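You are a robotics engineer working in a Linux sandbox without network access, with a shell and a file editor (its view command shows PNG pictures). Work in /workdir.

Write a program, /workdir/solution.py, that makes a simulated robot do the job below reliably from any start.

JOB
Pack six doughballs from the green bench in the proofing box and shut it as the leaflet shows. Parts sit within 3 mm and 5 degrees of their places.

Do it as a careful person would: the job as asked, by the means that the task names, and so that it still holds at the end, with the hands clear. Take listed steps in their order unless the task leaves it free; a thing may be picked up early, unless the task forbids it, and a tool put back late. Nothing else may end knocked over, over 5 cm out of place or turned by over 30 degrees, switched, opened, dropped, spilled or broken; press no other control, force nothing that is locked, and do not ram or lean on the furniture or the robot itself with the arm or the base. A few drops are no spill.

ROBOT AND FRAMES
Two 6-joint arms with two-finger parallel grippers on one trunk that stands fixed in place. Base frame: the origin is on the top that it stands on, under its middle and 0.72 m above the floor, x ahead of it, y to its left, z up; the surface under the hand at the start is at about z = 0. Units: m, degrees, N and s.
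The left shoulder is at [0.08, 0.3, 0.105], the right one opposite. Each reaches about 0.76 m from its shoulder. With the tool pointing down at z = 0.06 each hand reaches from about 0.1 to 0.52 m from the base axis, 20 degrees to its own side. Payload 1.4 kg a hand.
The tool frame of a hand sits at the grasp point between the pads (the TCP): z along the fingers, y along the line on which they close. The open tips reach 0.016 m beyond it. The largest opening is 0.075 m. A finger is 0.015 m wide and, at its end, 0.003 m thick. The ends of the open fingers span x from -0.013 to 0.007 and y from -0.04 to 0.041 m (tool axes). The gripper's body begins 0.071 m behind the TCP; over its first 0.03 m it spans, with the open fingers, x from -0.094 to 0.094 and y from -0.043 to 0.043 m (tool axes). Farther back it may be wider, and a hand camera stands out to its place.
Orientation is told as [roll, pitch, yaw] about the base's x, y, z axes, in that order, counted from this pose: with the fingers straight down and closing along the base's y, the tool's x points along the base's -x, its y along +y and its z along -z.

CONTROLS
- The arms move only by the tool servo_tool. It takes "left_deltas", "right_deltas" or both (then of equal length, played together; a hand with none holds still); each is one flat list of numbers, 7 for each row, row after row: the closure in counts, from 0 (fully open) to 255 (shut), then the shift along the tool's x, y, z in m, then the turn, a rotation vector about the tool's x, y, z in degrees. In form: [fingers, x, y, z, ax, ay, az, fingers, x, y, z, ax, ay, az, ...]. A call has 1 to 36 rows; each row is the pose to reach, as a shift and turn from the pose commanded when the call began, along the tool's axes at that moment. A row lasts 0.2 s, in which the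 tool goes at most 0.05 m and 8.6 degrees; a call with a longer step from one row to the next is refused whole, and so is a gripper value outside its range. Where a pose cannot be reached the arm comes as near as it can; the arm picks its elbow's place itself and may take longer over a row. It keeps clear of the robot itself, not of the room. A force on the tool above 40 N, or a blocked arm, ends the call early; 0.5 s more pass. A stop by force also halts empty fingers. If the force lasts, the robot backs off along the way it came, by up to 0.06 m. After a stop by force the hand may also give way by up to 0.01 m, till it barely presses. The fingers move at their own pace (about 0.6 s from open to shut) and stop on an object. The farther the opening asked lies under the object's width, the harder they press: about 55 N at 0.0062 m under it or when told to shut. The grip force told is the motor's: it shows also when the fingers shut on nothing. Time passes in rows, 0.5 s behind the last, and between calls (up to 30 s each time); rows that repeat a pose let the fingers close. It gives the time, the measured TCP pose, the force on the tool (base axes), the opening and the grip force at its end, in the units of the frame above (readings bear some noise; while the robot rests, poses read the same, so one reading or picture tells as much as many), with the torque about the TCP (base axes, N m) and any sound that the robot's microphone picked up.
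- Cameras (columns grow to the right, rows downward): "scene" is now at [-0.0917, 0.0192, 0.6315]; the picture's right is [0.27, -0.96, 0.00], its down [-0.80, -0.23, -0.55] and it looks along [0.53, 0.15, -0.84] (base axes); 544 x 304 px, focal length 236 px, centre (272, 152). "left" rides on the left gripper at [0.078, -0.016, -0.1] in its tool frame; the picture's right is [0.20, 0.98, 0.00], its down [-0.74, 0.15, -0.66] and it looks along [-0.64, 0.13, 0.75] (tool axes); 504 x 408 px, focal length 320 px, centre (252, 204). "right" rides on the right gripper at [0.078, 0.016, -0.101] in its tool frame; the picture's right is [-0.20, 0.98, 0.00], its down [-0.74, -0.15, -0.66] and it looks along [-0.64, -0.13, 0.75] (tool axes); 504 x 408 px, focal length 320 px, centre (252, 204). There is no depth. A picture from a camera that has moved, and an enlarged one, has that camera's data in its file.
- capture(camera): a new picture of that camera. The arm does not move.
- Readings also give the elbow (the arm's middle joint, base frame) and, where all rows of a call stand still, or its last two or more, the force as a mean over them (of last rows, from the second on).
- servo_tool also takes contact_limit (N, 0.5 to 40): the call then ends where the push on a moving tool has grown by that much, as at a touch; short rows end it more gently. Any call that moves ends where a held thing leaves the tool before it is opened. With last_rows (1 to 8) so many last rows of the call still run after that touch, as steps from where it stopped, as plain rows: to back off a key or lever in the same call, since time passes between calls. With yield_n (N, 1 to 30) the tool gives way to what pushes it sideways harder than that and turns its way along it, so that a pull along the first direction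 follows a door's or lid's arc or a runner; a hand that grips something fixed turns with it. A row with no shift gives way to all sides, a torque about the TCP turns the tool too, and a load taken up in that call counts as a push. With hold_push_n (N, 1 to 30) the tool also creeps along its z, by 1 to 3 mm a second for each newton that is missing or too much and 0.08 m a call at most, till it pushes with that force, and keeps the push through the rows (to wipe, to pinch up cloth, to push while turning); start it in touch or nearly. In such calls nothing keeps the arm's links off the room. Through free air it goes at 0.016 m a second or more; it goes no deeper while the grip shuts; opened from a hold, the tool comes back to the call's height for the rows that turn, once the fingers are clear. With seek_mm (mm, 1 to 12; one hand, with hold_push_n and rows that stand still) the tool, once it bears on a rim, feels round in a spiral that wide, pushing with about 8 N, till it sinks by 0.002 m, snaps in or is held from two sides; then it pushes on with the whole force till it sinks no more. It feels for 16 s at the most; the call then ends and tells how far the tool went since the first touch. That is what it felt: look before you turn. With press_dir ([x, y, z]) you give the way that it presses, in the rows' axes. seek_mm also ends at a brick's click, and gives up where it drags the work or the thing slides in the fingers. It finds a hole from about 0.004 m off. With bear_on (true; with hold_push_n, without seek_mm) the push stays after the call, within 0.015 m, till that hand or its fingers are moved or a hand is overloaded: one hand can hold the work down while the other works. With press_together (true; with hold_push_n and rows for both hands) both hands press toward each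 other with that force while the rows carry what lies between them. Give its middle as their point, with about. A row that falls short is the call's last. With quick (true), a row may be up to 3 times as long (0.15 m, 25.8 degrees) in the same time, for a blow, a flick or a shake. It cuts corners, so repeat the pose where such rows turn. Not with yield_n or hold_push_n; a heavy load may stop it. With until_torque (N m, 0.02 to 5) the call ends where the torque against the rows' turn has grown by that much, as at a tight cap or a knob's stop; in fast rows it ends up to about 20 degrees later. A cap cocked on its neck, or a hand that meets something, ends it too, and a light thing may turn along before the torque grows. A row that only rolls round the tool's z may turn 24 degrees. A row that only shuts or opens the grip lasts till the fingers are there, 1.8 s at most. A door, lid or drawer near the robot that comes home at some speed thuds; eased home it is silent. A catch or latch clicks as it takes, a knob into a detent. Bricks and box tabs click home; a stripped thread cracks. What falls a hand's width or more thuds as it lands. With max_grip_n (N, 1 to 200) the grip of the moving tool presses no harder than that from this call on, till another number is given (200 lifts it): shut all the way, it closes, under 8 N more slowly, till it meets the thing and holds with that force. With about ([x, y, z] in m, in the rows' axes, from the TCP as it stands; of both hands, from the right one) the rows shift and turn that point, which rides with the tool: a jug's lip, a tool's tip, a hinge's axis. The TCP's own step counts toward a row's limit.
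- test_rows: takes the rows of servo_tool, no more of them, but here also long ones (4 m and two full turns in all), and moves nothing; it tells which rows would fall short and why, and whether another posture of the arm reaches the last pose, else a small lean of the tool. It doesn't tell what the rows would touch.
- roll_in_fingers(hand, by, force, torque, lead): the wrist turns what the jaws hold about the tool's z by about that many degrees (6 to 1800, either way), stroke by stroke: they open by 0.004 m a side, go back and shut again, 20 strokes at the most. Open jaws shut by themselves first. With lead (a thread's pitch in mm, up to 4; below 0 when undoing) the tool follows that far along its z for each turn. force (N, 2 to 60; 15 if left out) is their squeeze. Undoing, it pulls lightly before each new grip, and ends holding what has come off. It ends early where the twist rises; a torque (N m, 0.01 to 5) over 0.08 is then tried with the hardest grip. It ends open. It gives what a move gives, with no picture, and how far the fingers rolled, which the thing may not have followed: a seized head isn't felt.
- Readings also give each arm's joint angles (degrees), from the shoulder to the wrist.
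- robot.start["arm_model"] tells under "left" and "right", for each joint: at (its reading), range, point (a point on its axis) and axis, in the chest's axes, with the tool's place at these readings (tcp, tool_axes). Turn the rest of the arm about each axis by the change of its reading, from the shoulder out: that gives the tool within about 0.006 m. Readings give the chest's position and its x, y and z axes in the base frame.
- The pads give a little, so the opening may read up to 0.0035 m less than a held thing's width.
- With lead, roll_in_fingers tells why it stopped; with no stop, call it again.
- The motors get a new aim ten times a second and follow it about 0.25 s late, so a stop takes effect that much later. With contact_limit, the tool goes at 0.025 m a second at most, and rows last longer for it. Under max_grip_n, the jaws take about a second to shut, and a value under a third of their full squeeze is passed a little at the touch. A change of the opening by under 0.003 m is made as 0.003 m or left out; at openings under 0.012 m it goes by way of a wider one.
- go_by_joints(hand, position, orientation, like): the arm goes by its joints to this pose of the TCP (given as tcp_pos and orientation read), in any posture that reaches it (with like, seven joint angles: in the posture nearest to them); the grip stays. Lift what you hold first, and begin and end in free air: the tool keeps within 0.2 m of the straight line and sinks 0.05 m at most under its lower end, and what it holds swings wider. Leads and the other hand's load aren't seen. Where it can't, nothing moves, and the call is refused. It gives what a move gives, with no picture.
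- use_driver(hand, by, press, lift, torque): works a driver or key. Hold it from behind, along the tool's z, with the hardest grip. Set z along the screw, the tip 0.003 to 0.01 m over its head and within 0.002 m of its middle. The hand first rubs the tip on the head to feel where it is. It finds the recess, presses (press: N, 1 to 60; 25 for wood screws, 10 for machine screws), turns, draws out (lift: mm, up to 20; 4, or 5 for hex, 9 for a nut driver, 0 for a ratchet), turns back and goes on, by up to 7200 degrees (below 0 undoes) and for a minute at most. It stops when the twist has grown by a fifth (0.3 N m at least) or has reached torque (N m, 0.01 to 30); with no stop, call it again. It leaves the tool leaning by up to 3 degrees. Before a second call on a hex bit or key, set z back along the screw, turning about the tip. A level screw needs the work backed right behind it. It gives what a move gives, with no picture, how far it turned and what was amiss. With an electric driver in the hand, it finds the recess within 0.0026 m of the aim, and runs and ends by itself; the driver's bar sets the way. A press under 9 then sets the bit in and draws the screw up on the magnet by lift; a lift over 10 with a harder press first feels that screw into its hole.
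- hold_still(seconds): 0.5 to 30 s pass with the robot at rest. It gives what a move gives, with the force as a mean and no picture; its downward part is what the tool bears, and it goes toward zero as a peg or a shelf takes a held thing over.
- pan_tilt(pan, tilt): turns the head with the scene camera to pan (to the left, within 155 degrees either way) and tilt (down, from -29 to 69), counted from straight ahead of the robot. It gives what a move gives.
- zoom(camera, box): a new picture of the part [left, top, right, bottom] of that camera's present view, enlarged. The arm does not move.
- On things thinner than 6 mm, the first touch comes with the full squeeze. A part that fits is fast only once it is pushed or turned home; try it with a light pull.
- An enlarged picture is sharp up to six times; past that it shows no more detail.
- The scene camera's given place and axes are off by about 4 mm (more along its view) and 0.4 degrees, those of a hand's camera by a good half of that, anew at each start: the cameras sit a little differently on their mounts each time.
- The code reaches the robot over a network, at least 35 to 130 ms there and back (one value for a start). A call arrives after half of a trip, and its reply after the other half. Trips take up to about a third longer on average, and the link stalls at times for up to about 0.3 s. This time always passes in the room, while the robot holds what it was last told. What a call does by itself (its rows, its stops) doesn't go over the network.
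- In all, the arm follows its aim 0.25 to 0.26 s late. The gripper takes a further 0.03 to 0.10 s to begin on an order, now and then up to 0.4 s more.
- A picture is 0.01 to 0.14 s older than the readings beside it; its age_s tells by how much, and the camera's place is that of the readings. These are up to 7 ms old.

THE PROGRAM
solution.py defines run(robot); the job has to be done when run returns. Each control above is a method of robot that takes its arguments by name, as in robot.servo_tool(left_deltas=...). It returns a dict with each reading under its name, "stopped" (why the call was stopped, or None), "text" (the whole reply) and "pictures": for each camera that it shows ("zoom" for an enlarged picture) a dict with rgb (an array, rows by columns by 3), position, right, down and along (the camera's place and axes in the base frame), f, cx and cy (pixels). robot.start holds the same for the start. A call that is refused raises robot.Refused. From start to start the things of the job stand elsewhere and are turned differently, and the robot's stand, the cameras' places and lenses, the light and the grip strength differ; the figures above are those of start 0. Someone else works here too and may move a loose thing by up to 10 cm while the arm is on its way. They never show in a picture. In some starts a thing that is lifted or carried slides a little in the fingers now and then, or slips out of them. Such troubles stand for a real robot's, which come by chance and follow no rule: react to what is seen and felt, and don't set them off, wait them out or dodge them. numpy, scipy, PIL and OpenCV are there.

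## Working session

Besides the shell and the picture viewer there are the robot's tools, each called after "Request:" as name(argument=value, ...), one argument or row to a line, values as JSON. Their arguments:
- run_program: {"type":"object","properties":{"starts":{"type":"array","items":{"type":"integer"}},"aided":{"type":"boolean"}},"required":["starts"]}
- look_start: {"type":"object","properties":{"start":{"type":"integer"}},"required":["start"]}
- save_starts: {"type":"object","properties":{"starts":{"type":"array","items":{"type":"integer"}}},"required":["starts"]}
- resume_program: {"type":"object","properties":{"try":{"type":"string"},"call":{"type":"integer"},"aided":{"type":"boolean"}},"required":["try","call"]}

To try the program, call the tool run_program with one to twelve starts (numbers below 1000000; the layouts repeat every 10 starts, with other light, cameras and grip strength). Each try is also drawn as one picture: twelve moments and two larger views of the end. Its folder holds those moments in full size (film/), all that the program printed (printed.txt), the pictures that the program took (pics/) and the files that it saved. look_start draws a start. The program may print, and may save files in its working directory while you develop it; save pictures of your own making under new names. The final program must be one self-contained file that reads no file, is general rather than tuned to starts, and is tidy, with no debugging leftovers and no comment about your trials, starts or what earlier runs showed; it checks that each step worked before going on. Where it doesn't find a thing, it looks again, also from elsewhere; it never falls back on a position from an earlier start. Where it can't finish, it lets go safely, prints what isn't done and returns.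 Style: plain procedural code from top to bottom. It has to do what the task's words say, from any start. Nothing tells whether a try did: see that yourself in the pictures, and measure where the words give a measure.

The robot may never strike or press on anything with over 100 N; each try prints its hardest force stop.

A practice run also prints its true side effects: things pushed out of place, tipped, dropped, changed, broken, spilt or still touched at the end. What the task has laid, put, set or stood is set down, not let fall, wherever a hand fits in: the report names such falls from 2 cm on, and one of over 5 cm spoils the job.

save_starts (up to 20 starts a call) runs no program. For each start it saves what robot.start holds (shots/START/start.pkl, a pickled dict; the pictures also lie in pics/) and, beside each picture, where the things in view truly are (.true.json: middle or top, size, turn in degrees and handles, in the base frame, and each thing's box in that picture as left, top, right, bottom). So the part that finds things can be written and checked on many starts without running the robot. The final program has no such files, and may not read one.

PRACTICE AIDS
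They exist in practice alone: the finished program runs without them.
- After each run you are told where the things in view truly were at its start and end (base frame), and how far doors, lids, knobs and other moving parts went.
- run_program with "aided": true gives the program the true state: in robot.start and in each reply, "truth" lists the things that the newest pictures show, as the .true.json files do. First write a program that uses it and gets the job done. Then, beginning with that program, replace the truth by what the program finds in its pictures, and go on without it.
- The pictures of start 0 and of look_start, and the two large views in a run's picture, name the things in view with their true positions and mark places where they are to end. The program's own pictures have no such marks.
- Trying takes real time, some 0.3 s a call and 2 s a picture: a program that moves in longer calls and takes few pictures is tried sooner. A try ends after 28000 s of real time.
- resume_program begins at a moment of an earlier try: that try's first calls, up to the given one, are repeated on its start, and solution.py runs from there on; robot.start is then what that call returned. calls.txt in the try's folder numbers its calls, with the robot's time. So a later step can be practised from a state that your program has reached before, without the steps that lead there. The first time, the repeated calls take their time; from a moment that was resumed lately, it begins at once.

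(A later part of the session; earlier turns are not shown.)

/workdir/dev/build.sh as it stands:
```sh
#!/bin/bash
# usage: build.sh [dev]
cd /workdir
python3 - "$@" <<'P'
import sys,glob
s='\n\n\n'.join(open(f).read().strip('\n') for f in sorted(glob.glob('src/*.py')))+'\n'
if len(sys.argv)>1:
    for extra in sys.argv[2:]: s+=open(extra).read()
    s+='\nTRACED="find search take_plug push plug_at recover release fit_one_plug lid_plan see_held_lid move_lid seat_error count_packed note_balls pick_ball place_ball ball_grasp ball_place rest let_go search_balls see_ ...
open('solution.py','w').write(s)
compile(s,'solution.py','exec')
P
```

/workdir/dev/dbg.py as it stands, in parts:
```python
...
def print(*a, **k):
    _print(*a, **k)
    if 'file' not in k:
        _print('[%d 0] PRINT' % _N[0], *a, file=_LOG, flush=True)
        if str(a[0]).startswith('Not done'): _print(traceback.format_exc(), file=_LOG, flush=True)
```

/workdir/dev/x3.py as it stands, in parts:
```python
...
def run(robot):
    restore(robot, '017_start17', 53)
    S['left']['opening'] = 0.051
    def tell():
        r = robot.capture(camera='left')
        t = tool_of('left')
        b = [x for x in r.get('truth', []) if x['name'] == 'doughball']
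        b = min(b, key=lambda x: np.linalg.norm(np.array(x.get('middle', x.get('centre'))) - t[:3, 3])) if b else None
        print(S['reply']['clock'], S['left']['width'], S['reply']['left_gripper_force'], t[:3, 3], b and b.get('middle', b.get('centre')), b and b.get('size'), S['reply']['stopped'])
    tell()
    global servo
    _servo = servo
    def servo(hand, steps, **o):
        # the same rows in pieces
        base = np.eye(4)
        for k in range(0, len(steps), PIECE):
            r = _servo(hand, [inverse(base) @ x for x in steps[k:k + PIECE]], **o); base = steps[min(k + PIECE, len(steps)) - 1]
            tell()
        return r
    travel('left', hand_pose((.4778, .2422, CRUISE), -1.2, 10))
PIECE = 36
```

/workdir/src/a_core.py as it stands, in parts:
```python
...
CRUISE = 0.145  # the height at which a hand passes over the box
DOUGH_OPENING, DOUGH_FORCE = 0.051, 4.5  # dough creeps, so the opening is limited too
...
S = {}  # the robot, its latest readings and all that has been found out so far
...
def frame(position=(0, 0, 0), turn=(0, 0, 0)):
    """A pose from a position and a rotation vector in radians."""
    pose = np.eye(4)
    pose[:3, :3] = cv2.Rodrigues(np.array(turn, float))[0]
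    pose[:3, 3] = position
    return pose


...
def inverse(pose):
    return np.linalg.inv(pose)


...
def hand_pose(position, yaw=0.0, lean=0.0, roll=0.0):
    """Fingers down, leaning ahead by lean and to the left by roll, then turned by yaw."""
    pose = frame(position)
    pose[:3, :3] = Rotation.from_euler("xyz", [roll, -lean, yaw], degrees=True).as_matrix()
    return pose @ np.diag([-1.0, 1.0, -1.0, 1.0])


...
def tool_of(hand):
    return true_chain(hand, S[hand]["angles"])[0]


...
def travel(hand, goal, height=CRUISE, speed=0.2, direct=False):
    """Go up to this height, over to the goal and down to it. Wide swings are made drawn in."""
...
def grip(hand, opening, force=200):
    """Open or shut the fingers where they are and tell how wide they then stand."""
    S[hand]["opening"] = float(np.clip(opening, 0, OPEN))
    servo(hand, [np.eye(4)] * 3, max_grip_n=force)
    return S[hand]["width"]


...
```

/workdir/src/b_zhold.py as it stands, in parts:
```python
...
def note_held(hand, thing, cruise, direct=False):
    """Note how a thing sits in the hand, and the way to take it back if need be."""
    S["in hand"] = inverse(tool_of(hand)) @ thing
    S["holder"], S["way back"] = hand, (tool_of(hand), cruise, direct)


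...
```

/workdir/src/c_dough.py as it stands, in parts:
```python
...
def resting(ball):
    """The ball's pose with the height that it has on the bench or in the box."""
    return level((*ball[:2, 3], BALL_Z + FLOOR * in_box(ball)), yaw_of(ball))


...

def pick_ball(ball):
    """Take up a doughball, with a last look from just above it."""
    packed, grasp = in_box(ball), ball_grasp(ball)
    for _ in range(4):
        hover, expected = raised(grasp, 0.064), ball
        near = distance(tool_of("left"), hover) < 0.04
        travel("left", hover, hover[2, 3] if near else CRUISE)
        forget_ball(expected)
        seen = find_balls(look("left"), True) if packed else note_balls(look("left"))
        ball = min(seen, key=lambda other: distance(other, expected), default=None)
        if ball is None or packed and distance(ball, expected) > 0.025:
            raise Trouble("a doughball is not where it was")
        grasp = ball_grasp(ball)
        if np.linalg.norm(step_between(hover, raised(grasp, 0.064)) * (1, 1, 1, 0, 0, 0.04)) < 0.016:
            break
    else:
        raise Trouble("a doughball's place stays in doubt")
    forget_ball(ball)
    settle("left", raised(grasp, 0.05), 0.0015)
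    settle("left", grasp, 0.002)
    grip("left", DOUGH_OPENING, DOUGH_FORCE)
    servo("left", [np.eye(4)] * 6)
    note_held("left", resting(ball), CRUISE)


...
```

Request:
resume_program(
  try="017_start17",
  call=53,
  aided=true,
)

```text
start 17: the program ran to its end; ended at 81 s after 3 calls; force stops 0; side effects: none; picture: runs/019_start17/film.png
truly, at the start (base frame, m): proofing box top [0.428, 0.163, 0.004], turned -91.0 degrees; doughball middle [0.209, 0.512, 0.028]; doughball middle [0.307, 0.624, 0.028]; doughball middle [0.307, 0.398, 0.028]; doughball middle [0.209, 0.624, 0.028]; proofing box middle [0.428, 0.163, 0.045], turned -91.0 degrees; proofing box lid middle [0.348, -0.217, 0.019], turned -95.0 degrees; vent bung middle [0.163, 0.093, 0.029], turned 150.0 degrees; locking peg middle [0.229, 0.206, 0.027], turned 150.0 degrees; locking peg middle [0.196, 0.149, 0.027], turned 150.0 degrees; peg block middle [0.196, 0.149, 0.013], turned 150.0 degrees; proofing leaflet middle [0.564, 0.54, 0.133], turned -90.0 degrees; red towel middle [0.299, -0.548, 0.022], its own corners [[0.256, -0.653, 0.026], [0.387, -0.613, 0.003], [0.309, -0.586, 0.06], [0.2, -0.44, 0.003]], 19% lying open; filler stopper middle [0.475, -0.535, -0.158], turned 180.0 degrees; basil pot middle [0.575, -0.54, -0.122], turned -90.0 degrees
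truly, at the end (base frame, m): doughball middle [0.481, 0.081, 0.032]; proofing box top [0.428, 0.163, 0.004], turned -91.0 degrees; doughball middle [0.484, 0.164, 0.032]; doughball middle [0.304, 0.371, 0.025]; doughball middle [0.307, 0.624, 0.028]; doughball middle [0.209, 0.512, 0.028]; doughball middle [0.209, 0.624, 0.028]; proofing box middle [0.428, 0.163, 0.045], turned -91.0 degrees; proofing box lid middle [0.348, -0.217, 0.019], turned -95.0 degrees; vent bung middle [0.163, 0.093, 0.029], turned 150.0 degrees; locking peg middle [0.229, 0.206, 0.027], turned 150.0 degrees; locking peg middle [0.196, 0.149, 0.027], turned 150.0 degrees; red towel middle [0.299, -0.548, 0.022], its own corners [[0.256, -0.653, 0.026], [0.387, -0.613, 0.003], [0.309, -0.586, 0.06], [0.2, -0.44, 0.003]], 19% lying open; proofing leaflet middle [0.564, 0.54, 0.133], turned -90.0 degrees; peg block middle [0.196, 0.149, 0.013], turned 150.0 degrees; filler stopper middle [0.475, -0.535, -0.158], turned 180.0 degrees
74.8 0.0483 4.6 [0.3076 0.5057 0.03  ] [0.308, 0.51, 0.029] None stopped in row 6 (left hand): the held thing left the tool; the commanded pose is now the measured one
81.3 0.0491 0.1 [0.4789 0.2401 0.1474] [0.484, 0.164, 0.032] None None
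```

```bash
cd /workdir && sed -i "s/S\['left'\]\['opening'\] = 0.051/S['left']['opening'] = 0.040/; s/r = _servo(hand, \[inverse(base) @ x for x in steps\[k:k + PIECE\]\], \*\*o)/r = _servo(hand, [inverse(base) @ x for x in steps[k:k + PIECE]], max_grip_n=8)/" dev/x3.py && dev/build.sh dev dev/x3.py
```

```text
(no output)
```

Request:
resume_program(
  try="017_start17",
  call=53,
  aided=true,
)

```text
start 17: the program ran to its end; ended at 83 s after 5 calls; force stops 0; side effects: none; picture: runs/020_start17/film.png
truly, at the start (base frame, m): proofing box top [0.428, 0.163, 0.004], turned -91.0 degrees; doughball middle [0.209, 0.512, 0.028]; doughball middle [0.307, 0.624, 0.028]; doughball middle [0.307, 0.398, 0.028]; doughball middle [0.209, 0.624, 0.028]; proofing box middle [0.428, 0.163, 0.045], turned -91.0 degrees; proofing box lid middle [0.348, -0.217, 0.019], turned -95.0 degrees; vent bung middle [0.163, 0.093, 0.029], turned 150.0 degrees; locking peg middle [0.229, 0.206, 0.027], turned 150.0 degrees; locking peg middle [0.196, 0.149, 0.027], turned 150.0 degrees; peg block middle [0.196, 0.149, 0.013], turned 150.0 degrees; proofing leaflet middle [0.564, 0.54, 0.133], turned -90.0 degrees; red towel middle [0.299, -0.548, 0.022], its own corners [[0.256, -0.653, 0.026], [0.387, -0.613, 0.003], [0.309, -0.586, 0.06], [0.2, -0.44, 0.003]], 19% lying open; filler stopper middle [0.475, -0.535, -0.158], turned 180.0 degrees; basil pot middle [0.575, -0.54, -0.122], turned -90.0 degrees
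truly, at the end (base frame, m): doughball middle [0.481, 0.081, 0.032]; proofing box top [0.428, 0.163, 0.004], turned -91.0 degrees; doughball middle [0.484, 0.164, 0.032]; doughball middle [0.483, 0.242, 0.036]; doughball middle [0.307, 0.624, 0.028]; doughball middle [0.209, 0.512, 0.028]; doughball middle [0.209, 0.624, 0.028]; proofing box middle [0.428, 0.163, 0.045], turned -91.0 degrees; proofing box lid middle [0.348, -0.217, 0.019], turned -95.0 degrees; vent bung middle [0.163, 0.093, 0.029], turned 150.0 degrees; locking peg middle [0.229, 0.206, 0.027], turned 150.0 degrees; locking peg middle [0.196, 0.149, 0.027], turned 150.0 degrees; red towel middle [0.299, -0.548, 0.022], its own corners [[0.256, -0.653, 0.026], [0.387, -0.613, 0.003], [0.309, -0.586, 0.06], [0.2, -0.44, 0.003]], 19% lying open; proofing leaflet middle [0.564, 0.54, 0.133], turned -90.0 degrees; peg block middle [0.196, 0.149, 0.013], turned 150.0 degrees; filler stopper middle [0.475, -0.535, -0.158], turned 180.0 degrees
74.8 0.0483 4.6 [0.3076 0.5057 0.03  ] [0.308, 0.51, 0.029] None stopped in row 6 (left hand): the held thing left the tool; the commanded pose is now the measured one
78.3 0.0386 5.9 [0.3085 0.369  0.1439] [0.312, 0.373, 0.142] None stopped in row 15 (left hand): the held thing left the tool; the commanded pose is now the measured one
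82.6 0.0402 0.1 [0.4773 0.2425 0.1421] [0.483, 0.242, 0.036] None None
```

```bash
cd /workdir && sed -i "s/S\['left'\]\['opening'\] = 0.040/S['left']['opening'] = 0.051/; s/max_grip_n=8)/**o)/; s/^PIECE = 36/PIECE = 3/" dev/x3.py && dev/build.sh dev dev/x3.py
```

```text
(no output)
```

Request:
resume_program(
  try="017_start17",
  call=53,
  aided=true,
)

```text
start 17: the program ran to its end; ended at 87 s after 21 calls; force stops 0; side effects: fresh is still touched; picture: runs/021_start17/film.png
truly, at the start (base frame, m): proofing box top [0.428, 0.163, 0.004], turned -91.0 degrees; doughball middle [0.209, 0.512, 0.028]; doughball middle [0.307, 0.624, 0.028]; doughball middle [0.307, 0.398, 0.028]; doughball middle [0.209, 0.624, 0.028]; proofing box middle [0.428, 0.163, 0.045], turned -91.0 degrees; proofing box lid middle [0.348, -0.217, 0.019], turned -95.0 degrees; vent bung middle [0.163, 0.093, 0.029], turned 150.0 degrees; locking peg middle [0.229, 0.206, 0.027], turned 150.0 degrees; locking peg middle [0.196, 0.149, 0.027], turned 150.0 degrees; peg block middle [0.196, 0.149, 0.013], turned 150.0 degrees; proofing leaflet middle [0.564, 0.54, 0.133], turned -90.0 degrees; red towel middle [0.299, -0.548, 0.022], its own corners [[0.256, -0.653, 0.026], [0.387, -0.613, 0.003], [0.309, -0.586, 0.06], [0.2, -0.44, 0.003]], 19% lying open; filler stopper middle [0.475, -0.535, -0.158], turned 180.0 degrees; basil pot middle [0.575, -0.54, -0.122], turned -90.0 degrees
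truly, at the end (base frame, m): doughball middle [0.481, 0.081, 0.032]; proofing box top [0.428, 0.163, 0.004], turned -91.0 degrees; doughball middle [0.484, 0.164, 0.032]; doughball middle [0.479, 0.243, 0.142]; doughball middle [0.307, 0.624, 0.028]; doughball middle [0.209, 0.512, 0.028]; doughball middle [0.209, 0.624, 0.028]; proofing box middle [0.428, 0.163, 0.045], turned -91.0 degrees; proofing box lid middle [0.348, -0.217, 0.019], turned -95.0 degrees; vent bung middle [0.163, 0.093, 0.029], turned 150.0 degrees; locking peg middle [0.229, 0.206, 0.027], turned 150.0 degrees; locking peg middle [0.196, 0.149, 0.027], turned 150.0 degrees; red towel middle [0.299, -0.548, 0.022], its own corners [[0.256, -0.653, 0.026], [0.387, -0.613, 0.003], [0.309, -0.586, 0.06], [0.2, -0.44, 0.003]], 19% lying open; proofing leaflet middle [0.564, 0.54, 0.133], turned -90.0 degrees; peg block middle [0.196, 0.149, 0.013], turned 150.0 degrees; filler stopper middle [0.475, -0.535, -0.158], turned 180.0 degrees
74.8 0.0483 4.6 [0.3076 0.5057 0.03  ] [0.308, 0.51, 0.029] None stopped in row 6 (left hand): the held thing left the tool; the commanded pose is now the measured one
76.6 0.0494 2.0 [0.3071 0.507  0.1   ] [0.309, 0.513, 0.094] None None
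77.8 0.0494 1.8 [0.2758 0.4799 0.1438] [0.277, 0.487, 0.138] None None
79.1 0.0494 2.2 [0.2777 0.4411 0.1452] [0.279, 0.448, 0.14] None None
80.3 0.0494 2.2 [0.2974 0.4007 0.1443] [0.3, 0.407, 0.139] None None
81.5 0.0494 2.4 [0.3119 0.3583 0.146 ] [0.315, 0.362, 0.141] None None
82.7 0.0494 1.8 [0.3168 0.3148 0.1444] [0.32, 0.317, 0.14] None None
83.9 0.0494 2.0 [0.3184 0.2745 0.1445] [0.322, 0.276, 0.14] None None
85.1 0.0494 2.3 [0.3799 0.2576 0.1444] [0.383, 0.259, 0.14] None None
86.3 0.0494 1.7 [0.4521 0.2452 0.1451] [0.455, 0.246, 0.14] None None
87.1 0.0494 1.9 [0.4756 0.2419 0.1473] [0.479, 0.243, 0.142] None None
```

```bash
cd /workdir && python3 - <<'E'
s=open('dev/x3.py').read()
s=s.replace("CRUISE), -1.2, 10))\n","CRUISE), -1.2, 10))\n    grip('left', 0.075); tell(); robot.hold_still(seconds=1)\n").replace("            tell()\n","")
open('dev/x3.py','w').write(s)
E
dev/build.sh dev dev/x3.py
```

```text
(no output)
```

Request:
resume_program(
  try="017_start17",
  call=53,
  aided=true,
)

```text
start 17: the program ran to its end; ended at 90 s after 14 calls; force stops 0; side effects: none; picture: runs/022_start17/film.png
truly, at the start (base frame, m): proofing box top [0.428, 0.163, 0.004], turned -91.0 degrees; doughball middle [0.209, 0.512, 0.028]; doughball middle [0.307, 0.624, 0.028]; doughball middle [0.307, 0.398, 0.028]; doughball middle [0.209, 0.624, 0.028]; proofing box middle [0.428, 0.163, 0.045], turned -91.0 degrees; proofing box lid middle [0.348, -0.217, 0.019], turned -95.0 degrees; vent bung middle [0.163, 0.093, 0.029], turned 150.0 degrees; locking peg middle [0.229, 0.206, 0.027], turned 150.0 degrees; locking peg middle [0.196, 0.149, 0.027], turned 150.0 degrees; peg block middle [0.196, 0.149, 0.013], turned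 150.0 degrees; proofing leaflet middle [0.564, 0.54, 0.133], turned -90.0 degrees; red towel middle [0.299, -0.548, 0.022], its own corners [[0.256, -0.653, 0.026], [0.387, -0.613, 0.003], [0.309, -0.586, 0.06], [0.2, -0.44, 0.003]], 19% lying open; filler stopper middle [0.475, -0.535, -0.158], turned 180.0 degrees; basil pot middle [0.575, -0.54, -0.122], turned -90.0 degrees
truly, at the end (base frame, m): doughball middle [0.481, 0.081, 0.032]; proofing box top [0.428, 0.163, 0.004], turned -91.0 degrees; doughball middle [0.484, 0.164, 0.032]; doughball middle [0.487, 0.245, 0.032]; doughball middle [0.307, 0.624, 0.028]; doughball middle [0.209, 0.512, 0.028]; doughball middle [0.209, 0.624, 0.028]; proofing box middle [0.428, 0.163, 0.045], turned -91.0 degrees; proofing box lid middle [0.348, -0.217, 0.019], turned -95.0 degrees; vent bung middle [0.163, 0.093, 0.029], turned 150.0 degrees; locking peg middle [0.229, 0.206, 0.027], turned 150.0 degrees; locking peg middle [0.196, 0.149, 0.027], turned 150.0 degrees; red towel middle [0.299, -0.548, 0.022], its own corners [[0.256, -0.653, 0.026], [0.387, -0.613, 0.003], [0.309, -0.586, 0.06], [0.2, -0.44, 0.003]], 19% lying open; proofing leaflet middle [0.564, 0.54, 0.133], turned -90.0 degrees; peg block middle [0.196, 0.149, 0.013], turned 150.0 degrees; filler stopper middle [0.475, -0.535, -0.158], turned 180.0 degrees
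74.8 0.0483 4.6 [0.3076 0.5057 0.03  ] [0.308, 0.51, 0.029] None stopped in row 6 (left hand): the held thing left the tool; the commanded pose is now the measured one
87.9 0.0751 0.1 [0.4764 0.2413 0.1472] [0.487, 0.245, 0.033] None None
```

```bash
cd /workdir && python3 - <<'E'
s=open('dev/x3.py').read()
s=s.replace("    grip('left', 0.075); tell(); robot.hold_still(seconds=1)\n","    tell()\n").replace("PIECE = 3\n","PIECE = 36\n").replace("= 0.051","= 0.0487")
open('dev/x3.py','w').write(s)
E
dev/build.sh dev dev/x3.py
```

```text
(no output)
```

Request:
resume_program(
  try="017_start17",
  call=53,
  aided=true,
)

```text
start 17: the program ran to its end; ended at 81 s after 3 calls; force stops 0; side effects: fresh is still touched; picture: runs/023_start17/film.png
truly, at the start (base frame, m): proofing box top [0.428, 0.163, 0.004], turned -91.0 degrees; doughball middle [0.209, 0.512, 0.028]; doughball middle [0.307, 0.624, 0.028]; doughball middle [0.307, 0.398, 0.028]; doughball middle [0.209, 0.624, 0.028]; proofing box middle [0.428, 0.163, 0.045], turned -91.0 degrees; proofing box lid middle [0.348, -0.217, 0.019], turned -95.0 degrees; vent bung middle [0.163, 0.093, 0.029], turned 150.0 degrees; locking peg middle [0.229, 0.206, 0.027], turned 150.0 degrees; locking peg middle [0.196, 0.149, 0.027], turned 150.0 degrees; peg block middle [0.196, 0.149, 0.013], turned 150.0 degrees; proofing leaflet middle [0.564, 0.54, 0.133], turned -90.0 degrees; red towel middle [0.299, -0.548, 0.022], its own corners [[0.256, -0.653, 0.026], [0.387, -0.613, 0.003], [0.309, -0.586, 0.06], [0.2, -0.44, 0.003]], 19% lying open; filler stopper middle [0.475, -0.535, -0.158], turned 180.0 degrees; basil pot middle [0.575, -0.54, -0.122], turned -90.0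 degrees
truly, at the end (base frame, m): doughball middle [0.481, 0.081, 0.032]; proofing box top [0.428, 0.163, 0.004], turned -91.0 degrees; doughball middle [0.484, 0.164, 0.032]; doughball middle [0.482, 0.242, 0.144]; doughball middle [0.307, 0.624, 0.028]; doughball middle [0.209, 0.512, 0.028]; doughball middle [0.209, 0.624, 0.028]; proofing box middle [0.428, 0.163, 0.045], turned -91.0 degrees; proofing box lid middle [0.348, -0.217, 0.019], turned -95.0 degrees; vent bung middle [0.163, 0.093, 0.029], turned 150.0 degrees; locking peg middle [0.229, 0.206, 0.027], turned 150.0 degrees; locking peg middle [0.196, 0.149, 0.027], turned 150.0 degrees; red towel middle [0.299, -0.548, 0.022], its own corners [[0.256, -0.653, 0.026], [0.387, -0.613, 0.003], [0.309, -0.586, 0.06], [0.2, -0.44, 0.003]], 19% lying open; proofing leaflet middle [0.564, 0.54, 0.133], turned -90.0 degrees; peg block middle [0.196, 0.149, 0.013], turned 150.0 degrees; filler stopper middle [0.475, -0.535, -0.158], turned 180.0 degrees
74.8 0.0483 4.6 [0.3076 0.5057 0.03  ] [0.308, 0.51, 0.029] None stopped in row 6 (left hand): the held thing left the tool; the commanded pose is now the measured one
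81.3 0.0486 1.6 [0.4792 0.2411 0.1471] [0.482, 0.242, 0.144] None None
```

```bash
cd /workdir && python3 - <<'E'
s=open('dev/x3.py').read()
i=s.index("    S['left']['opening']")
s=s[:i]+'''    S['left']['opening'] = 0.051
    out = []
    for n in (6, 8, 10, 11, 12, 13, 14, 15, 16, 18, 20, 24, 28, 32):
        r = servo('left', [frame((0, 0, -0.001 * (i % 2) * (i < n - 1))) for i in range(n)])
        out.append('%d:%.4f/%.1f%s' % (n, r['left_grip_width'], r['left_gripper_force'], '!' if r['stopped'] else ''))
    print(*out)
'''
open('dev/x3.py','w').write(s)
E
dev/build.sh dev dev/x3.py
```

```text
(no output)
```

Request:
resume_program(
  try="017_start17",
  call=53,
)

```text
start 17: the program ran to its end; ended at 128 s after 14 calls; force stops 0; side effects: fresh is still touched; picture: runs/024_start17/film.png
truly, at the start (base frame, m): proofing box top [0.428, 0.163, 0.004], turned -91.0 degrees; doughball middle [0.209, 0.512, 0.028]; doughball middle [0.307, 0.624, 0.028]; doughball middle [0.307, 0.398, 0.028]; doughball middle [0.209, 0.624, 0.028]; proofing box middle [0.428, 0.163, 0.045], turned -91.0 degrees; proofing box lid middle [0.348, -0.217, 0.019], turned -95.0 degrees; vent bung middle [0.163, 0.093, 0.029], turned 150.0 degrees; locking peg middle [0.229, 0.206, 0.027], turned 150.0 degrees; locking peg middle [0.196, 0.149, 0.027], turned 150.0 degrees; peg block middle [0.196, 0.149, 0.013], turned 150.0 degrees; proofing leaflet middle [0.564, 0.54, 0.133], turned -90.0 degrees; red towel middle [0.299, -0.548, 0.022], its own corners [[0.256, -0.653, 0.026], [0.387, -0.613, 0.003], [0.309, -0.586, 0.06], [0.2, -0.44, 0.003]], 19% lying open; filler stopper middle [0.475, -0.535, -0.158], turned 180.0 degrees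; basil pot middle [0.575, -0.54, -0.122], turned -90.0 degrees
truly, at the end (base frame, m): doughball middle [0.481, 0.081, 0.032]; proofing box top [0.428, 0.163, 0.004], turned -91.0 degrees; doughball middle [0.484, 0.164, 0.032]; doughball middle [0.209, 0.512, 0.028]; doughball middle [0.307, 0.624, 0.028]; doughball middle [0.209, 0.624, 0.028]; proofing box middle [0.428, 0.163, 0.045], turned -91.0 degrees; proofing box lid middle [0.348, -0.217, 0.019], turned -95.0 degrees; vent bung middle [0.163, 0.093, 0.029], turned 150.0 degrees; locking peg middle [0.229, 0.206, 0.027], turned 150.0 degrees; locking peg middle [0.196, 0.149, 0.027], turned 150.0 degrees; doughball middle [0.308, 0.51, 0.028]; proofing leaflet middle [0.564, 0.54, 0.133], turned -90.0 degrees; red towel middle [0.299, -0.548, 0.022], its own corners [[0.256, -0.653, 0.026], [0.387, -0.613, 0.003], [0.309, -0.586, 0.06], [0.2, -0.44, 0.003]], 19% lying open; fire grate middle [0.243, 0.852, 0.018], turned 0.0 degrees; peg block middle [0.196, 0.149, 0.013], turned 150.0 degrees
6:0.0494/2.7 8:0.0494/2.2 10:0.0494/2.9 11:0.0494/2.6 12:0.0494/2.5 13:0.0494/3.0 14:0.0494/2.6 15:0.0494/2.1 16:0.0494/2.0 18:0.0494/2.2 20:0.0494/2.1 24:0.0494/2.6 28:0.0494/1.8 32:0.0494/2.5
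```

```bash
cd /workdir && python3 - <<'E'
s=open('dev/x3.py').read()
i=s.index("    S['left']['opening']")
s=s[:i]+'''    S['left']['opening'] = 0.051
    def tell():
        r = robot.capture(camera='left')
        t = tool_of('left')
        b = [x for x in r.get('truth', []) if x['name'] == 'doughball']
        b = min(b, key=lambda x: np.linalg.norm(np.array(x.get('middle', x.get('centre'))) - t[:3, 3])) if b else None
        print(S['reply']['clock'], S['left']['width'], S['reply']['left_gripper_force'], t[:3, 3], b and b.get('middle', b.get('centre')), S['reply']['stopped'], S['reply'].get('heard'))
    global servo
    _servo = servo
    def servo(hand, steps, **o):
        base = np.eye(4); cuts = [0] + CUTS + [len(steps)]
        for a, b in zip(cuts, cuts[1:]):
            r = _servo(hand, [inverse(base) @ x for x in steps[a:b]], **o); base = steps[b - 1]
            tell()
        return r
    travel('left', hand_pose((.4778, .2422, CRUISE), -1.2, 10))
CUTS = [12, 13]
'''
open('dev/x3.py','w').write(s)
E
dev/build.sh dev dev/x3.py
```

```text
(no output)
```

Request:
resume_program(
  try="017_start17",
  call=53,
  aided=true,
)

```text
start 17: the program ran to its end; ended at 82 s after 6 calls; force stops 0; side effects: fresh is still touched; picture: runs/025_start17/film.png
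truly, at the start (base frame, m): proofing box top [0.428, 0.163, 0.004], turned -91.0 degrees; doughball middle [0.209, 0.512, 0.028]; doughball middle [0.307, 0.624, 0.028]; doughball middle [0.307, 0.398, 0.028]; doughball middle [0.209, 0.624, 0.028]; proofing box middle [0.428, 0.163, 0.045], turned -91.0 degrees; proofing box lid middle [0.348, -0.217, 0.019], turned -95.0 degrees; vent bung middle [0.163, 0.093, 0.029], turned 150.0 degrees; locking peg middle [0.229, 0.206, 0.027], turned 150.0 degrees; locking peg middle [0.196, 0.149, 0.027], turned 150.0 degrees; peg block middle [0.196, 0.149, 0.013], turned 150.0 degrees; proofing leaflet middle [0.564, 0.54, 0.133], turned -90.0 degrees; red towel middle [0.299, -0.548, 0.022], its own corners [[0.256, -0.653, 0.026], [0.387, -0.613, 0.003], [0.309, -0.586, 0.06], [0.2, -0.44, 0.003]], 19% lying open; filler stopper middle [0.475, -0.535, -0.158], turned 180.0 degrees; basil pot middle [0.575, -0.54, -0.122], turned -90.0 degrees
truly, at the end (base frame, m): doughball middle [0.481, 0.081, 0.032]; proofing box top [0.428, 0.163, 0.004], turned -91.0 degrees; doughball middle [0.484, 0.164, 0.032]; doughball middle [0.482, 0.244, 0.14]; doughball middle [0.307, 0.624, 0.028]; doughball middle [0.209, 0.512, 0.028]; doughball middle [0.209, 0.624, 0.028]; proofing box middle [0.428, 0.163, 0.045], turned -91.0 degrees; proofing box lid middle [0.348, -0.217, 0.019], turned -95.0 degrees; vent bung middle [0.163, 0.093, 0.029], turned 150.0 degrees; locking peg middle [0.229, 0.206, 0.027], turned 150.0 degrees; locking peg middle [0.196, 0.149, 0.027], turned 150.0 degrees; red towel middle [0.299, -0.548, 0.022], its own corners [[0.256, -0.653, 0.026], [0.387, -0.613, 0.003], [0.309, -0.586, 0.06],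 [0.2, -0.44, 0.003]], 19% lying open; proofing leaflet middle [0.564, 0.54, 0.133], turned -90.0 degrees; peg block middle [0.196, 0.149, 0.013], turned 150.0 degrees; filler stopper middle [0.475, -0.535, -0.158], turned 180.0 degrees
77.8 0.0494 1.8 [0.2972 0.4016 0.1438] [0.3, 0.407, 0.139] None None
78.7 0.0494 1.7 [0.303  0.3871 0.1449] [0.306, 0.393, 0.14] None None
82.3 0.0494 2.1 [0.4786 0.243  0.1454] [0.482, 0.244, 0.14] None None
```

```bash
cd /workdir && sed -i 's/^CUTS = .*/CUTS = [14, 15]/' dev/x3.py && dev/build.sh dev dev/x3.py
```

```text
(no output)
```

Request:
resume_program(
  try="017_start17",
  call=53,
  aided=true,
)

```text
start 17: the program ran to its end; ended at 83 s after 6 calls; force stops 0; side effects: none; picture: runs/026_start17/film.png
truly, at the start (base frame, m): proofing box top [0.428, 0.163, 0.004], turned -91.0 degrees; doughball middle [0.209, 0.512, 0.028]; doughball middle [0.307, 0.624, 0.028]; doughball middle [0.307, 0.398, 0.028]; doughball middle [0.209, 0.624, 0.028]; proofing box middle [0.428, 0.163, 0.045], turned -91.0 degrees; proofing box lid middle [0.348, -0.217, 0.019], turned -95.0 degrees; vent bung middle [0.163, 0.093, 0.029], turned 150.0 degrees; locking peg middle [0.229, 0.206, 0.027], turned 150.0 degrees; locking peg middle [0.196, 0.149, 0.027], turned 150.0 degrees; peg block middle [0.196, 0.149, 0.013], turned 150.0 degrees; proofing leaflet middle [0.564, 0.54, 0.133], turned -90.0 degrees; red towel middle [0.299, -0.548, 0.022], its own corners [[0.256, -0.653, 0.026], [0.387, -0.613, 0.003], [0.309, -0.586, 0.06], [0.2, -0.44, 0.003]], 19% lying open; filler stopper middle [0.475, -0.535, -0.158], turned 180.0 degrees; basil pot middle [0.575, -0.54, -0.122], turned -90.0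 degrees
truly, at the end (base frame, m): doughball middle [0.481, 0.081, 0.032]; proofing box top [0.428, 0.163, 0.004], turned -91.0 degrees; doughball middle [0.484, 0.164, 0.032]; doughball middle [0.316, 0.37, 0.028]; doughball middle [0.307, 0.624, 0.028]; doughball middle [0.209, 0.512, 0.028]; doughball middle [0.209, 0.624, 0.028]; proofing box middle [0.428, 0.163, 0.045], turned -91.0 degrees; proofing box lid middle [0.348, -0.217, 0.019], turned -95.0 degrees; vent bung middle [0.163, 0.093, 0.029], turned 150.0 degrees; locking peg middle [0.229, 0.206, 0.027], turned 150.0 degrees; locking peg middle [0.196, 0.149, 0.027], turned 150.0 degrees; red towel middle [0.299, -0.548, 0.022], its own corners [[0.256, -0.653, 0.026], [0.387, -0.613, 0.003], [0.309, -0.586, 0.06], [0.2, -0.44, 0.003]], 19% lying open; proofing leaflet middle [0.564, 0.54, 0.133], turned -90.0 degrees; peg block middle [0.196, 0.149, 0.013], turned 150.0 degrees; filler stopper middle [0.475, -0.535, -0.158], turned 180.0 degrees
78.8 0.0491 0.1 [0.3078 0.3717 0.1446] [0.316, 0.37, 0.029] None None
79.6 0.0491 0.1 [0.3111 0.3569 0.1452] [0.316, 0.37, 0.028] None None
82.8 0.0491 0.0 [0.4803 0.2424 0.1447] [0.484, 0.164, 0.032] None None
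```

```bash
cd /workdir && python3 - <<'E'
s=open('dev/x3.py').read()
i=s.index("    global servo")
s=s[:i]+'''    servo('left', [frame((0, 0, -0.008 * min(i + 1, 2) - 0.0002 * i)) for i in range(28)]); tell()
'''
open('dev/x3.py','w').write(s)
E
dev/build.sh dev dev/x3.py
```

```text
(no output)
```

Request:
resume_program(
  try="017_start17",
  call=53,
  aided=true,
)

```text
start 17: the program ran to its end; ended at 81 s after 2 calls; force stops 0; side effects: fresh is still touched; picture: runs/027_start17/film.png
truly, at the start (base frame, m): proofing box top [0.428, 0.163, 0.004], turned -91.0 degrees; doughball middle [0.209, 0.512, 0.028]; doughball middle [0.307, 0.624, 0.028]; doughball middle [0.307, 0.398, 0.028]; doughball middle [0.209, 0.624, 0.028]; proofing box middle [0.428, 0.163, 0.045], turned -91.0 degrees; proofing box lid middle [0.348, -0.217, 0.019], turned -95.0 degrees; vent bung middle [0.163, 0.093, 0.029], turned 150.0 degrees; locking peg middle [0.229, 0.206, 0.027], turned 150.0 degrees; locking peg middle [0.196, 0.149, 0.027], turned 150.0 degrees; peg block middle [0.196, 0.149, 0.013], turned 150.0 degrees; proofing leaflet middle [0.564, 0.54, 0.133], turned -90.0 degrees; red towel middle [0.299, -0.548, 0.022], its own corners [[0.256, -0.653, 0.026], [0.387, -0.613, 0.003], [0.309, -0.586, 0.06], [0.2, -0.44, 0.003]], 19% lying open; filler stopper middle [0.475, -0.535, -0.158], turned 180.0 degrees; basil pot middle [0.575, -0.54, -0.122], turned -90.0 degrees
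truly, at the end (base frame, m): doughball middle [0.481, 0.081, 0.032]; proofing box top [0.428, 0.163, 0.004], turned -91.0 degrees; doughball middle [0.484, 0.164, 0.032]; doughball middle [0.209, 0.512, 0.028]; doughball middle [0.307, 0.624, 0.028]; doughball middle [0.209, 0.624, 0.028]; proofing box middle [0.428, 0.163, 0.045], turned -91.0 degrees; proofing box lid middle [0.348, -0.217, 0.019], turned -95.0 degrees; vent bung middle [0.163, 0.093, 0.029], turned 150.0 degrees; locking peg middle [0.229, 0.206, 0.027], turned 150.0 degrees; locking peg middle [0.196, 0.149, 0.027], turned 150.0 degrees; doughball middle [0.308, 0.511, 0.029]; proofing leaflet middle [0.564, 0.54, 0.133], turned -90.0 degrees; red towel middle [0.299, -0.548, 0.022], its own corners [[0.256, -0.653, 0.026], [0.387, -0.613, 0.003], [0.309, -0.586, 0.06], [0.2, -0.44, 0.003]], 19% lying open; fire grate middle [0.243, 0.852, 0.018], turned 0.0 degrees; peg block middle [0.196, 0.149, 0.013], turned 150.0 degrees
81.0 0.0513 0.7 [0.3075 0.5049 0.0496] [0.308, 0.511, 0.029] None None
```

```bash
cd /workdir && python3 - <<'E'
s=open('src/c_dough.py').read()
s=s.replace('''    grip("left", DOUGH_OPENING, DOUGH_FORCE)
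    servo("left", [np.eye(4)] * 6)
    note_held("left", resting(ball), CRUISE)
''','''    grip_dough()
    note_held("left", resting(ball), CRUISE)
''')
s=s.replace('''def pick_ball(ball):''','''def grip_dough():
    """Shut the fingers gently, then ask for the width that they have come to rest at.

    They move in steps and may pass the opening asked. Going back to it would drop the ball.
    """
    grip("left", DOUGH_OPENING, DOUGH_FORCE)
    for _ in range(5):
        before = S["left"]["width"]
        S["left"]["opening"] = min(S["left"]["opening"], before + 0.0004)
        stopped = servo("left", [np.eye(4)] * 6)["stopped"]
        if not stopped and abs(S["left"]["width"] - before) < 0.001 and \\
                S["left"]["width"] < DOUGH_OPENING + 0.001:
            break


def pick_ball(ball):''')
open('src/c_dough.py','w').write(s)
E
cat > dev/x4.py <<'E'

def fit_lid(): pass
def fit_pegs(): pass
def fit_bung(): pass
E
dev/build.sh dev dev/x4.py
```

```text
(no output)
```

Request:
run_program(
  starts=[15,17,19,11],
)

```text
start 15: the program ran to its end; ended at 180 s after 120 calls; force stops 0; side effects: none; picture: runs/028_start15/film.png
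truly, at the start (base frame, m): doughball middle [0.307, 0.624, 0.028]; proofing box top [0.4, 0.17, 0.004], turned -90.0 degrees; doughball middle [0.209, 0.512, 0.028]; doughball middle [0.209, 0.624, 0.028]; doughball middle [0.307, 0.398, 0.028]; proofing box middle [0.4, 0.17, 0.045], turned -90.0 degrees; proofing box lid middle [0.387, -0.216, 0.019], turned -69.0 degrees; vent bung middle [0.158, 0.064, 0.029], turned 166.0 degrees; locking peg middle [0.189, 0.19, 0.027], turned 166.0 degrees; locking peg middle [0.173, 0.127, 0.027], turned 166.0 degrees; red towel middle [0.299, -0.548, 0.022], its own corners [[0.256, -0.653, 0.026], [0.387, -0.613, 0.003], [0.309, -0.586, 0.06], [0.2, -0.44, 0.003]], 19% lying open; proofing leaflet middle [0.564, 0.54, 0.133], turned -90.0 degrees; peg block middle [0.173, 0.127, 0.013], turned 166.0 degrees; filler stopper middle [0.475, -0.535, -0.158], turned 180.0 degrees; basil pot middle [0.575, -0.54, -0.122], turned -90.0 degrees
truly, at the end (base frame, m): doughball middle [0.397, 0.074, 0.032]; doughball middle [0.397, 0.155, 0.032]; doughball middle [0.386, 0.228, 0.032]; doughball middle [0.293, 0.068, 0.033]; doughball middle [0.291, 0.148, 0.032]; doughball middle [0.282, 0.226, 0.032]; proofing box middle [0.343, 0.145, 0.045], turned -89.0 degrees; proofing box lid middle [0.387, -0.216, 0.019], turned -69.0 degrees; vent bung middle [0.158, 0.064, 0.029], turned 166.0 degrees; locking peg middle [0.189, 0.19, 0.027], turned 166.0 degrees; locking peg middle [0.173, 0.127, 0.027], turned 166.0 degrees; red towel middle [0.299, -0.548, 0.022], its own corners [[0.256, -0.653, 0.026], [0.387, -0.613, 0.003], [0.309, -0.586, 0.06], [0.2, -0.44, 0.003]], 19% lying open; peg block middle [0.173, 0.127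, 0.013], turned 166.0 degrees; proofing leaflet middle [0.564, 0.54, 0.133], turned -90.0 degrees; filler stopper middle [0.475, -0.535, -0.158], turned 180.0 degrees; basil pot middle [0.575, -0.54, -0.122], turned -90.0 degrees
Done: six doughballs are in the box; lid, pegs and bung are home.

start 17: the program ran to its end; ended at 190 s after 125 calls; force stops 0; side effects: none; picture: runs/028_start17/film.png
truly, at the start (base frame, m): proofing box top [0.428, 0.163, 0.004], turned -91.0 degrees; doughball middle [0.209, 0.512, 0.028]; doughball middle [0.307, 0.624, 0.028]; doughball middle [0.307, 0.398, 0.028]; doughball middle [0.209, 0.624, 0.028]; proofing box middle [0.428, 0.163, 0.045], turned -91.0 degrees; proofing box lid middle [0.348, -0.217, 0.019], turned -95.0 degrees; vent bung middle [0.163, 0.093, 0.029], turned 150.0 degrees; locking peg middle [0.229, 0.206, 0.027], turned 150.0 degrees; locking peg middle [0.196, 0.149, 0.027], turned 150.0 degrees; peg block middle [0.196, 0.149, 0.013], turned 150.0 degrees; proofing leaflet middle [0.564, 0.54, 0.133], turned -90.0 degrees; red towel middle [0.299, -0.548, 0.022], its own corners [[0.256, -0.653, 0.026], [0.387, -0.613, 0.003], [0.309, -0.586, 0.06], [0.2, -0.44, 0.003]], 19% lying open; filler stopper middle [0.475, -0.535, -0.158], turned 180.0 degrees; basil pot middle [0.575, -0.54, -0.122], turned -90.0 degrees
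truly, at the end (base frame, m): doughball middle [0.481, 0.087, 0.032]; doughball middle [0.486, 0.163, 0.032]; doughball middle [0.482, 0.241, 0.032]; doughball middle [0.375, 0.083, 0.032]; doughball middle [0.376, 0.166, 0.032]; doughball middle [0.377, 0.243, 0.032]; proofing box middle [0.428, 0.163, 0.045], turned -91.0 degrees; proofing box lid middle [0.348, -0.217, 0.019], turned -95.0 degrees; vent bung middle [0.163, 0.093, 0.029], turned 150.0 degrees; locking peg middle [0.229, 0.206, 0.027], turned 150.0 degrees; locking peg middle [0.196, 0.149, 0.027], turned 150.0 degrees; red towel middle [0.299, -0.548, 0.022], its own corners [[0.256, -0.653, 0.026], [0.387, -0.613, 0.003], [0.309, -0.586, 0.06], [0.2, -0.44, 0.003]], 19% lying open; peg block middle [0.196, 0.149, 0.013], turned 150.0 degrees; proofing leaflet middle [0.564, 0.54, 0.133], turned -90.0 degrees; filler stopper middle [0.475, -0.535, -0.158], turned 180.0 degrees; basil pot middle [0.575, -0.54, -0.122], turned -90.0 degrees
Done: six doughballs are in the box; lid, pegs and bung are home.

start 19: the program ran to its end; ended at 180 s after 119 calls; force stops 0; side effects: none; picture: runs/028_start19/film.png
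truly, at the start (base frame, m): proofing box top [0.415, 0.159, 0.004], turned -87.0 degrees; doughball middle [0.307, 0.624, 0.028]; doughball middle [0.209, 0.399, 0.028]; doughball middle [0.307, 0.398, 0.028]; doughball middle [0.209, 0.624, 0.028]; doughball middle [0.209, 0.512, 0.028]; proofing box middle [0.415, 0.159, 0.045], turned -87.0 degrees; proofing box lid middle [0.425, -0.214, 0.019], turned -78.0 degrees; vent bung middle [0.182, 0.123, 0.029], turned 171.0 degrees; locking peg middle [0.202, 0.252, 0.027], turned 171.0 degrees; locking peg middle [0.192, 0.187, 0.027], turned 171.0 degrees; peg block middle [0.192, 0.187, 0.013], turned 171.0 degrees; red towel middle [0.299, -0.548, 0.022], its own corners [[0.256, -0.653, 0.026], [0.387, -0.613, 0.003], [0.309, -0.586, 0.06], [0.2, -0.44, 0.003]], 19% lying open; proofing leaflet middle [0.564, 0.54, 0.133], turned -90.0 degrees
truly, at the end (base frame, m): doughball middle [0.472, 0.082, 0.032]; doughball middle [0.472, 0.163, 0.032]; doughball middle [0.464, 0.243, 0.032]; doughball middle [0.37, 0.075, 0.033]; doughball middle [0.364, 0.158, 0.032]; doughball middle [0.36, 0.237, 0.032]; proofing box middle [0.415, 0.159, 0.045], turned -87.0 degrees; proofing box lid middle [0.425, -0.214, 0.019], turned -78.0 degrees; vent bung middle [0.182, 0.123, 0.029], turned 171.0 degrees; locking peg middle [0.202, 0.252, 0.027], turned 171.0 degrees; locking peg middle [0.192, 0.187, 0.027], turned 171.0 degrees; red towel middle [0.299, -0.548, 0.022], its own corners [[0.256, -0.653, 0.026], [0.387, -0.613, 0.003], [0.309, -0.586, 0.06], [0.2, -0.44, 0.003]], 19% lying open; peg block middle [0.192, 0.187, 0.013], turned 171.0 degrees; proofing leaflet middle [0.564, 0.54, 0.133], turned -90.0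 degrees; basil pot middle [0.575, -0.54, -0.122], turned -90.0 degrees; fire grate middle [0.243, 0.852, 0.018], turned 0.0 degrees
Done: six doughballs are in the box; lid, pegs and bung are home.

start 11: the program ran to its end; ended at 193 s after 123 calls; force stops 0; side effects: none; picture: runs/028_start11/film.png
truly, at the start (base frame, m): proofing box top [0.4, 0.17, 0.004], turned -90.0 degrees; doughball middle [0.307, 0.51, 0.027]; doughball middle [0.209, 0.512, 0.028]; doughball middle [0.307, 0.624, 0.028]; doughball middle [0.307, 0.398, 0.028]; doughball middle [0.209, 0.624, 0.028]; proofing box middle [0.4, 0.17, 0.045], turned -90.0 degrees; proofing box lid middle [0.405, -0.155, 0.019], turned -88.0 degrees; vent bung middle [0.161, 0.056, 0.029], turned 178.0 degrees; locking peg middle [0.165, 0.186, 0.027], turned 178.0 degrees; locking peg middle [0.163, 0.121, 0.027], turned 178.0 degrees; proofing leaflet middle [0.564, 0.54, 0.133], turned -90.0 degrees; red towel middle [0.299, -0.548, 0.022], its own corners [[0.256, -0.653, 0.026], [0.387, -0.613, 0.003], [0.309, -0.586, 0.06], [0.2, -0.44, 0.003]], 19% lying open; peg block middle [0.163, 0.121, 0.013], turned 178.0 degrees; filler stopper middle [0.475, -0.535, -0.158], turned 180.0 degrees; basil pot middle [0.575, -0.54, -0.122], turned -90.0 degrees
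truly, at the end (base frame, m): doughball middle [0.453, 0.097, 0.032]; doughball middle [0.453, 0.177, 0.032]; doughball middle [0.452, 0.25, 0.032]; doughball middle [0.349, 0.099, 0.033]; doughball middle [0.347, 0.18, 0.032]; doughball middle [0.346, 0.251, 0.032]; proofing box middle [0.4, 0.17, 0.045], turned -90.0 degrees; proofing box lid middle [0.405, -0.155, 0.019], turned -88.0 degrees; vent bung middle [0.161, 0.056, 0.029], turned 178.0 degrees; locking peg middle [0.165, 0.186, 0.027], turned 178.0 degrees; locking peg middle [0.163, 0.121, 0.027], turned 178.0 degrees; red towel middle [0.299, -0.548, 0.022], its own corners [[0.256, -0.653, 0.026], [0.387, -0.613, 0.003], [0.309, -0.586, 0.06], [0.2, -0.44, 0.003]], 19% lying open; peg block middle [0.163, 0.121, 0.013], turned 178.0 degrees; proofing leaflet middle [0.564, 0.54, 0.133], turned -90.0 degrees; filler stopper middle [0.475, -0.535, -0.158], turned 180.0 degrees; basil pot middle [0.575, -0.54, -0.122], turned -90.0 degrees
Done: six doughballs are in the box; lid, pegs and bung are home.
```

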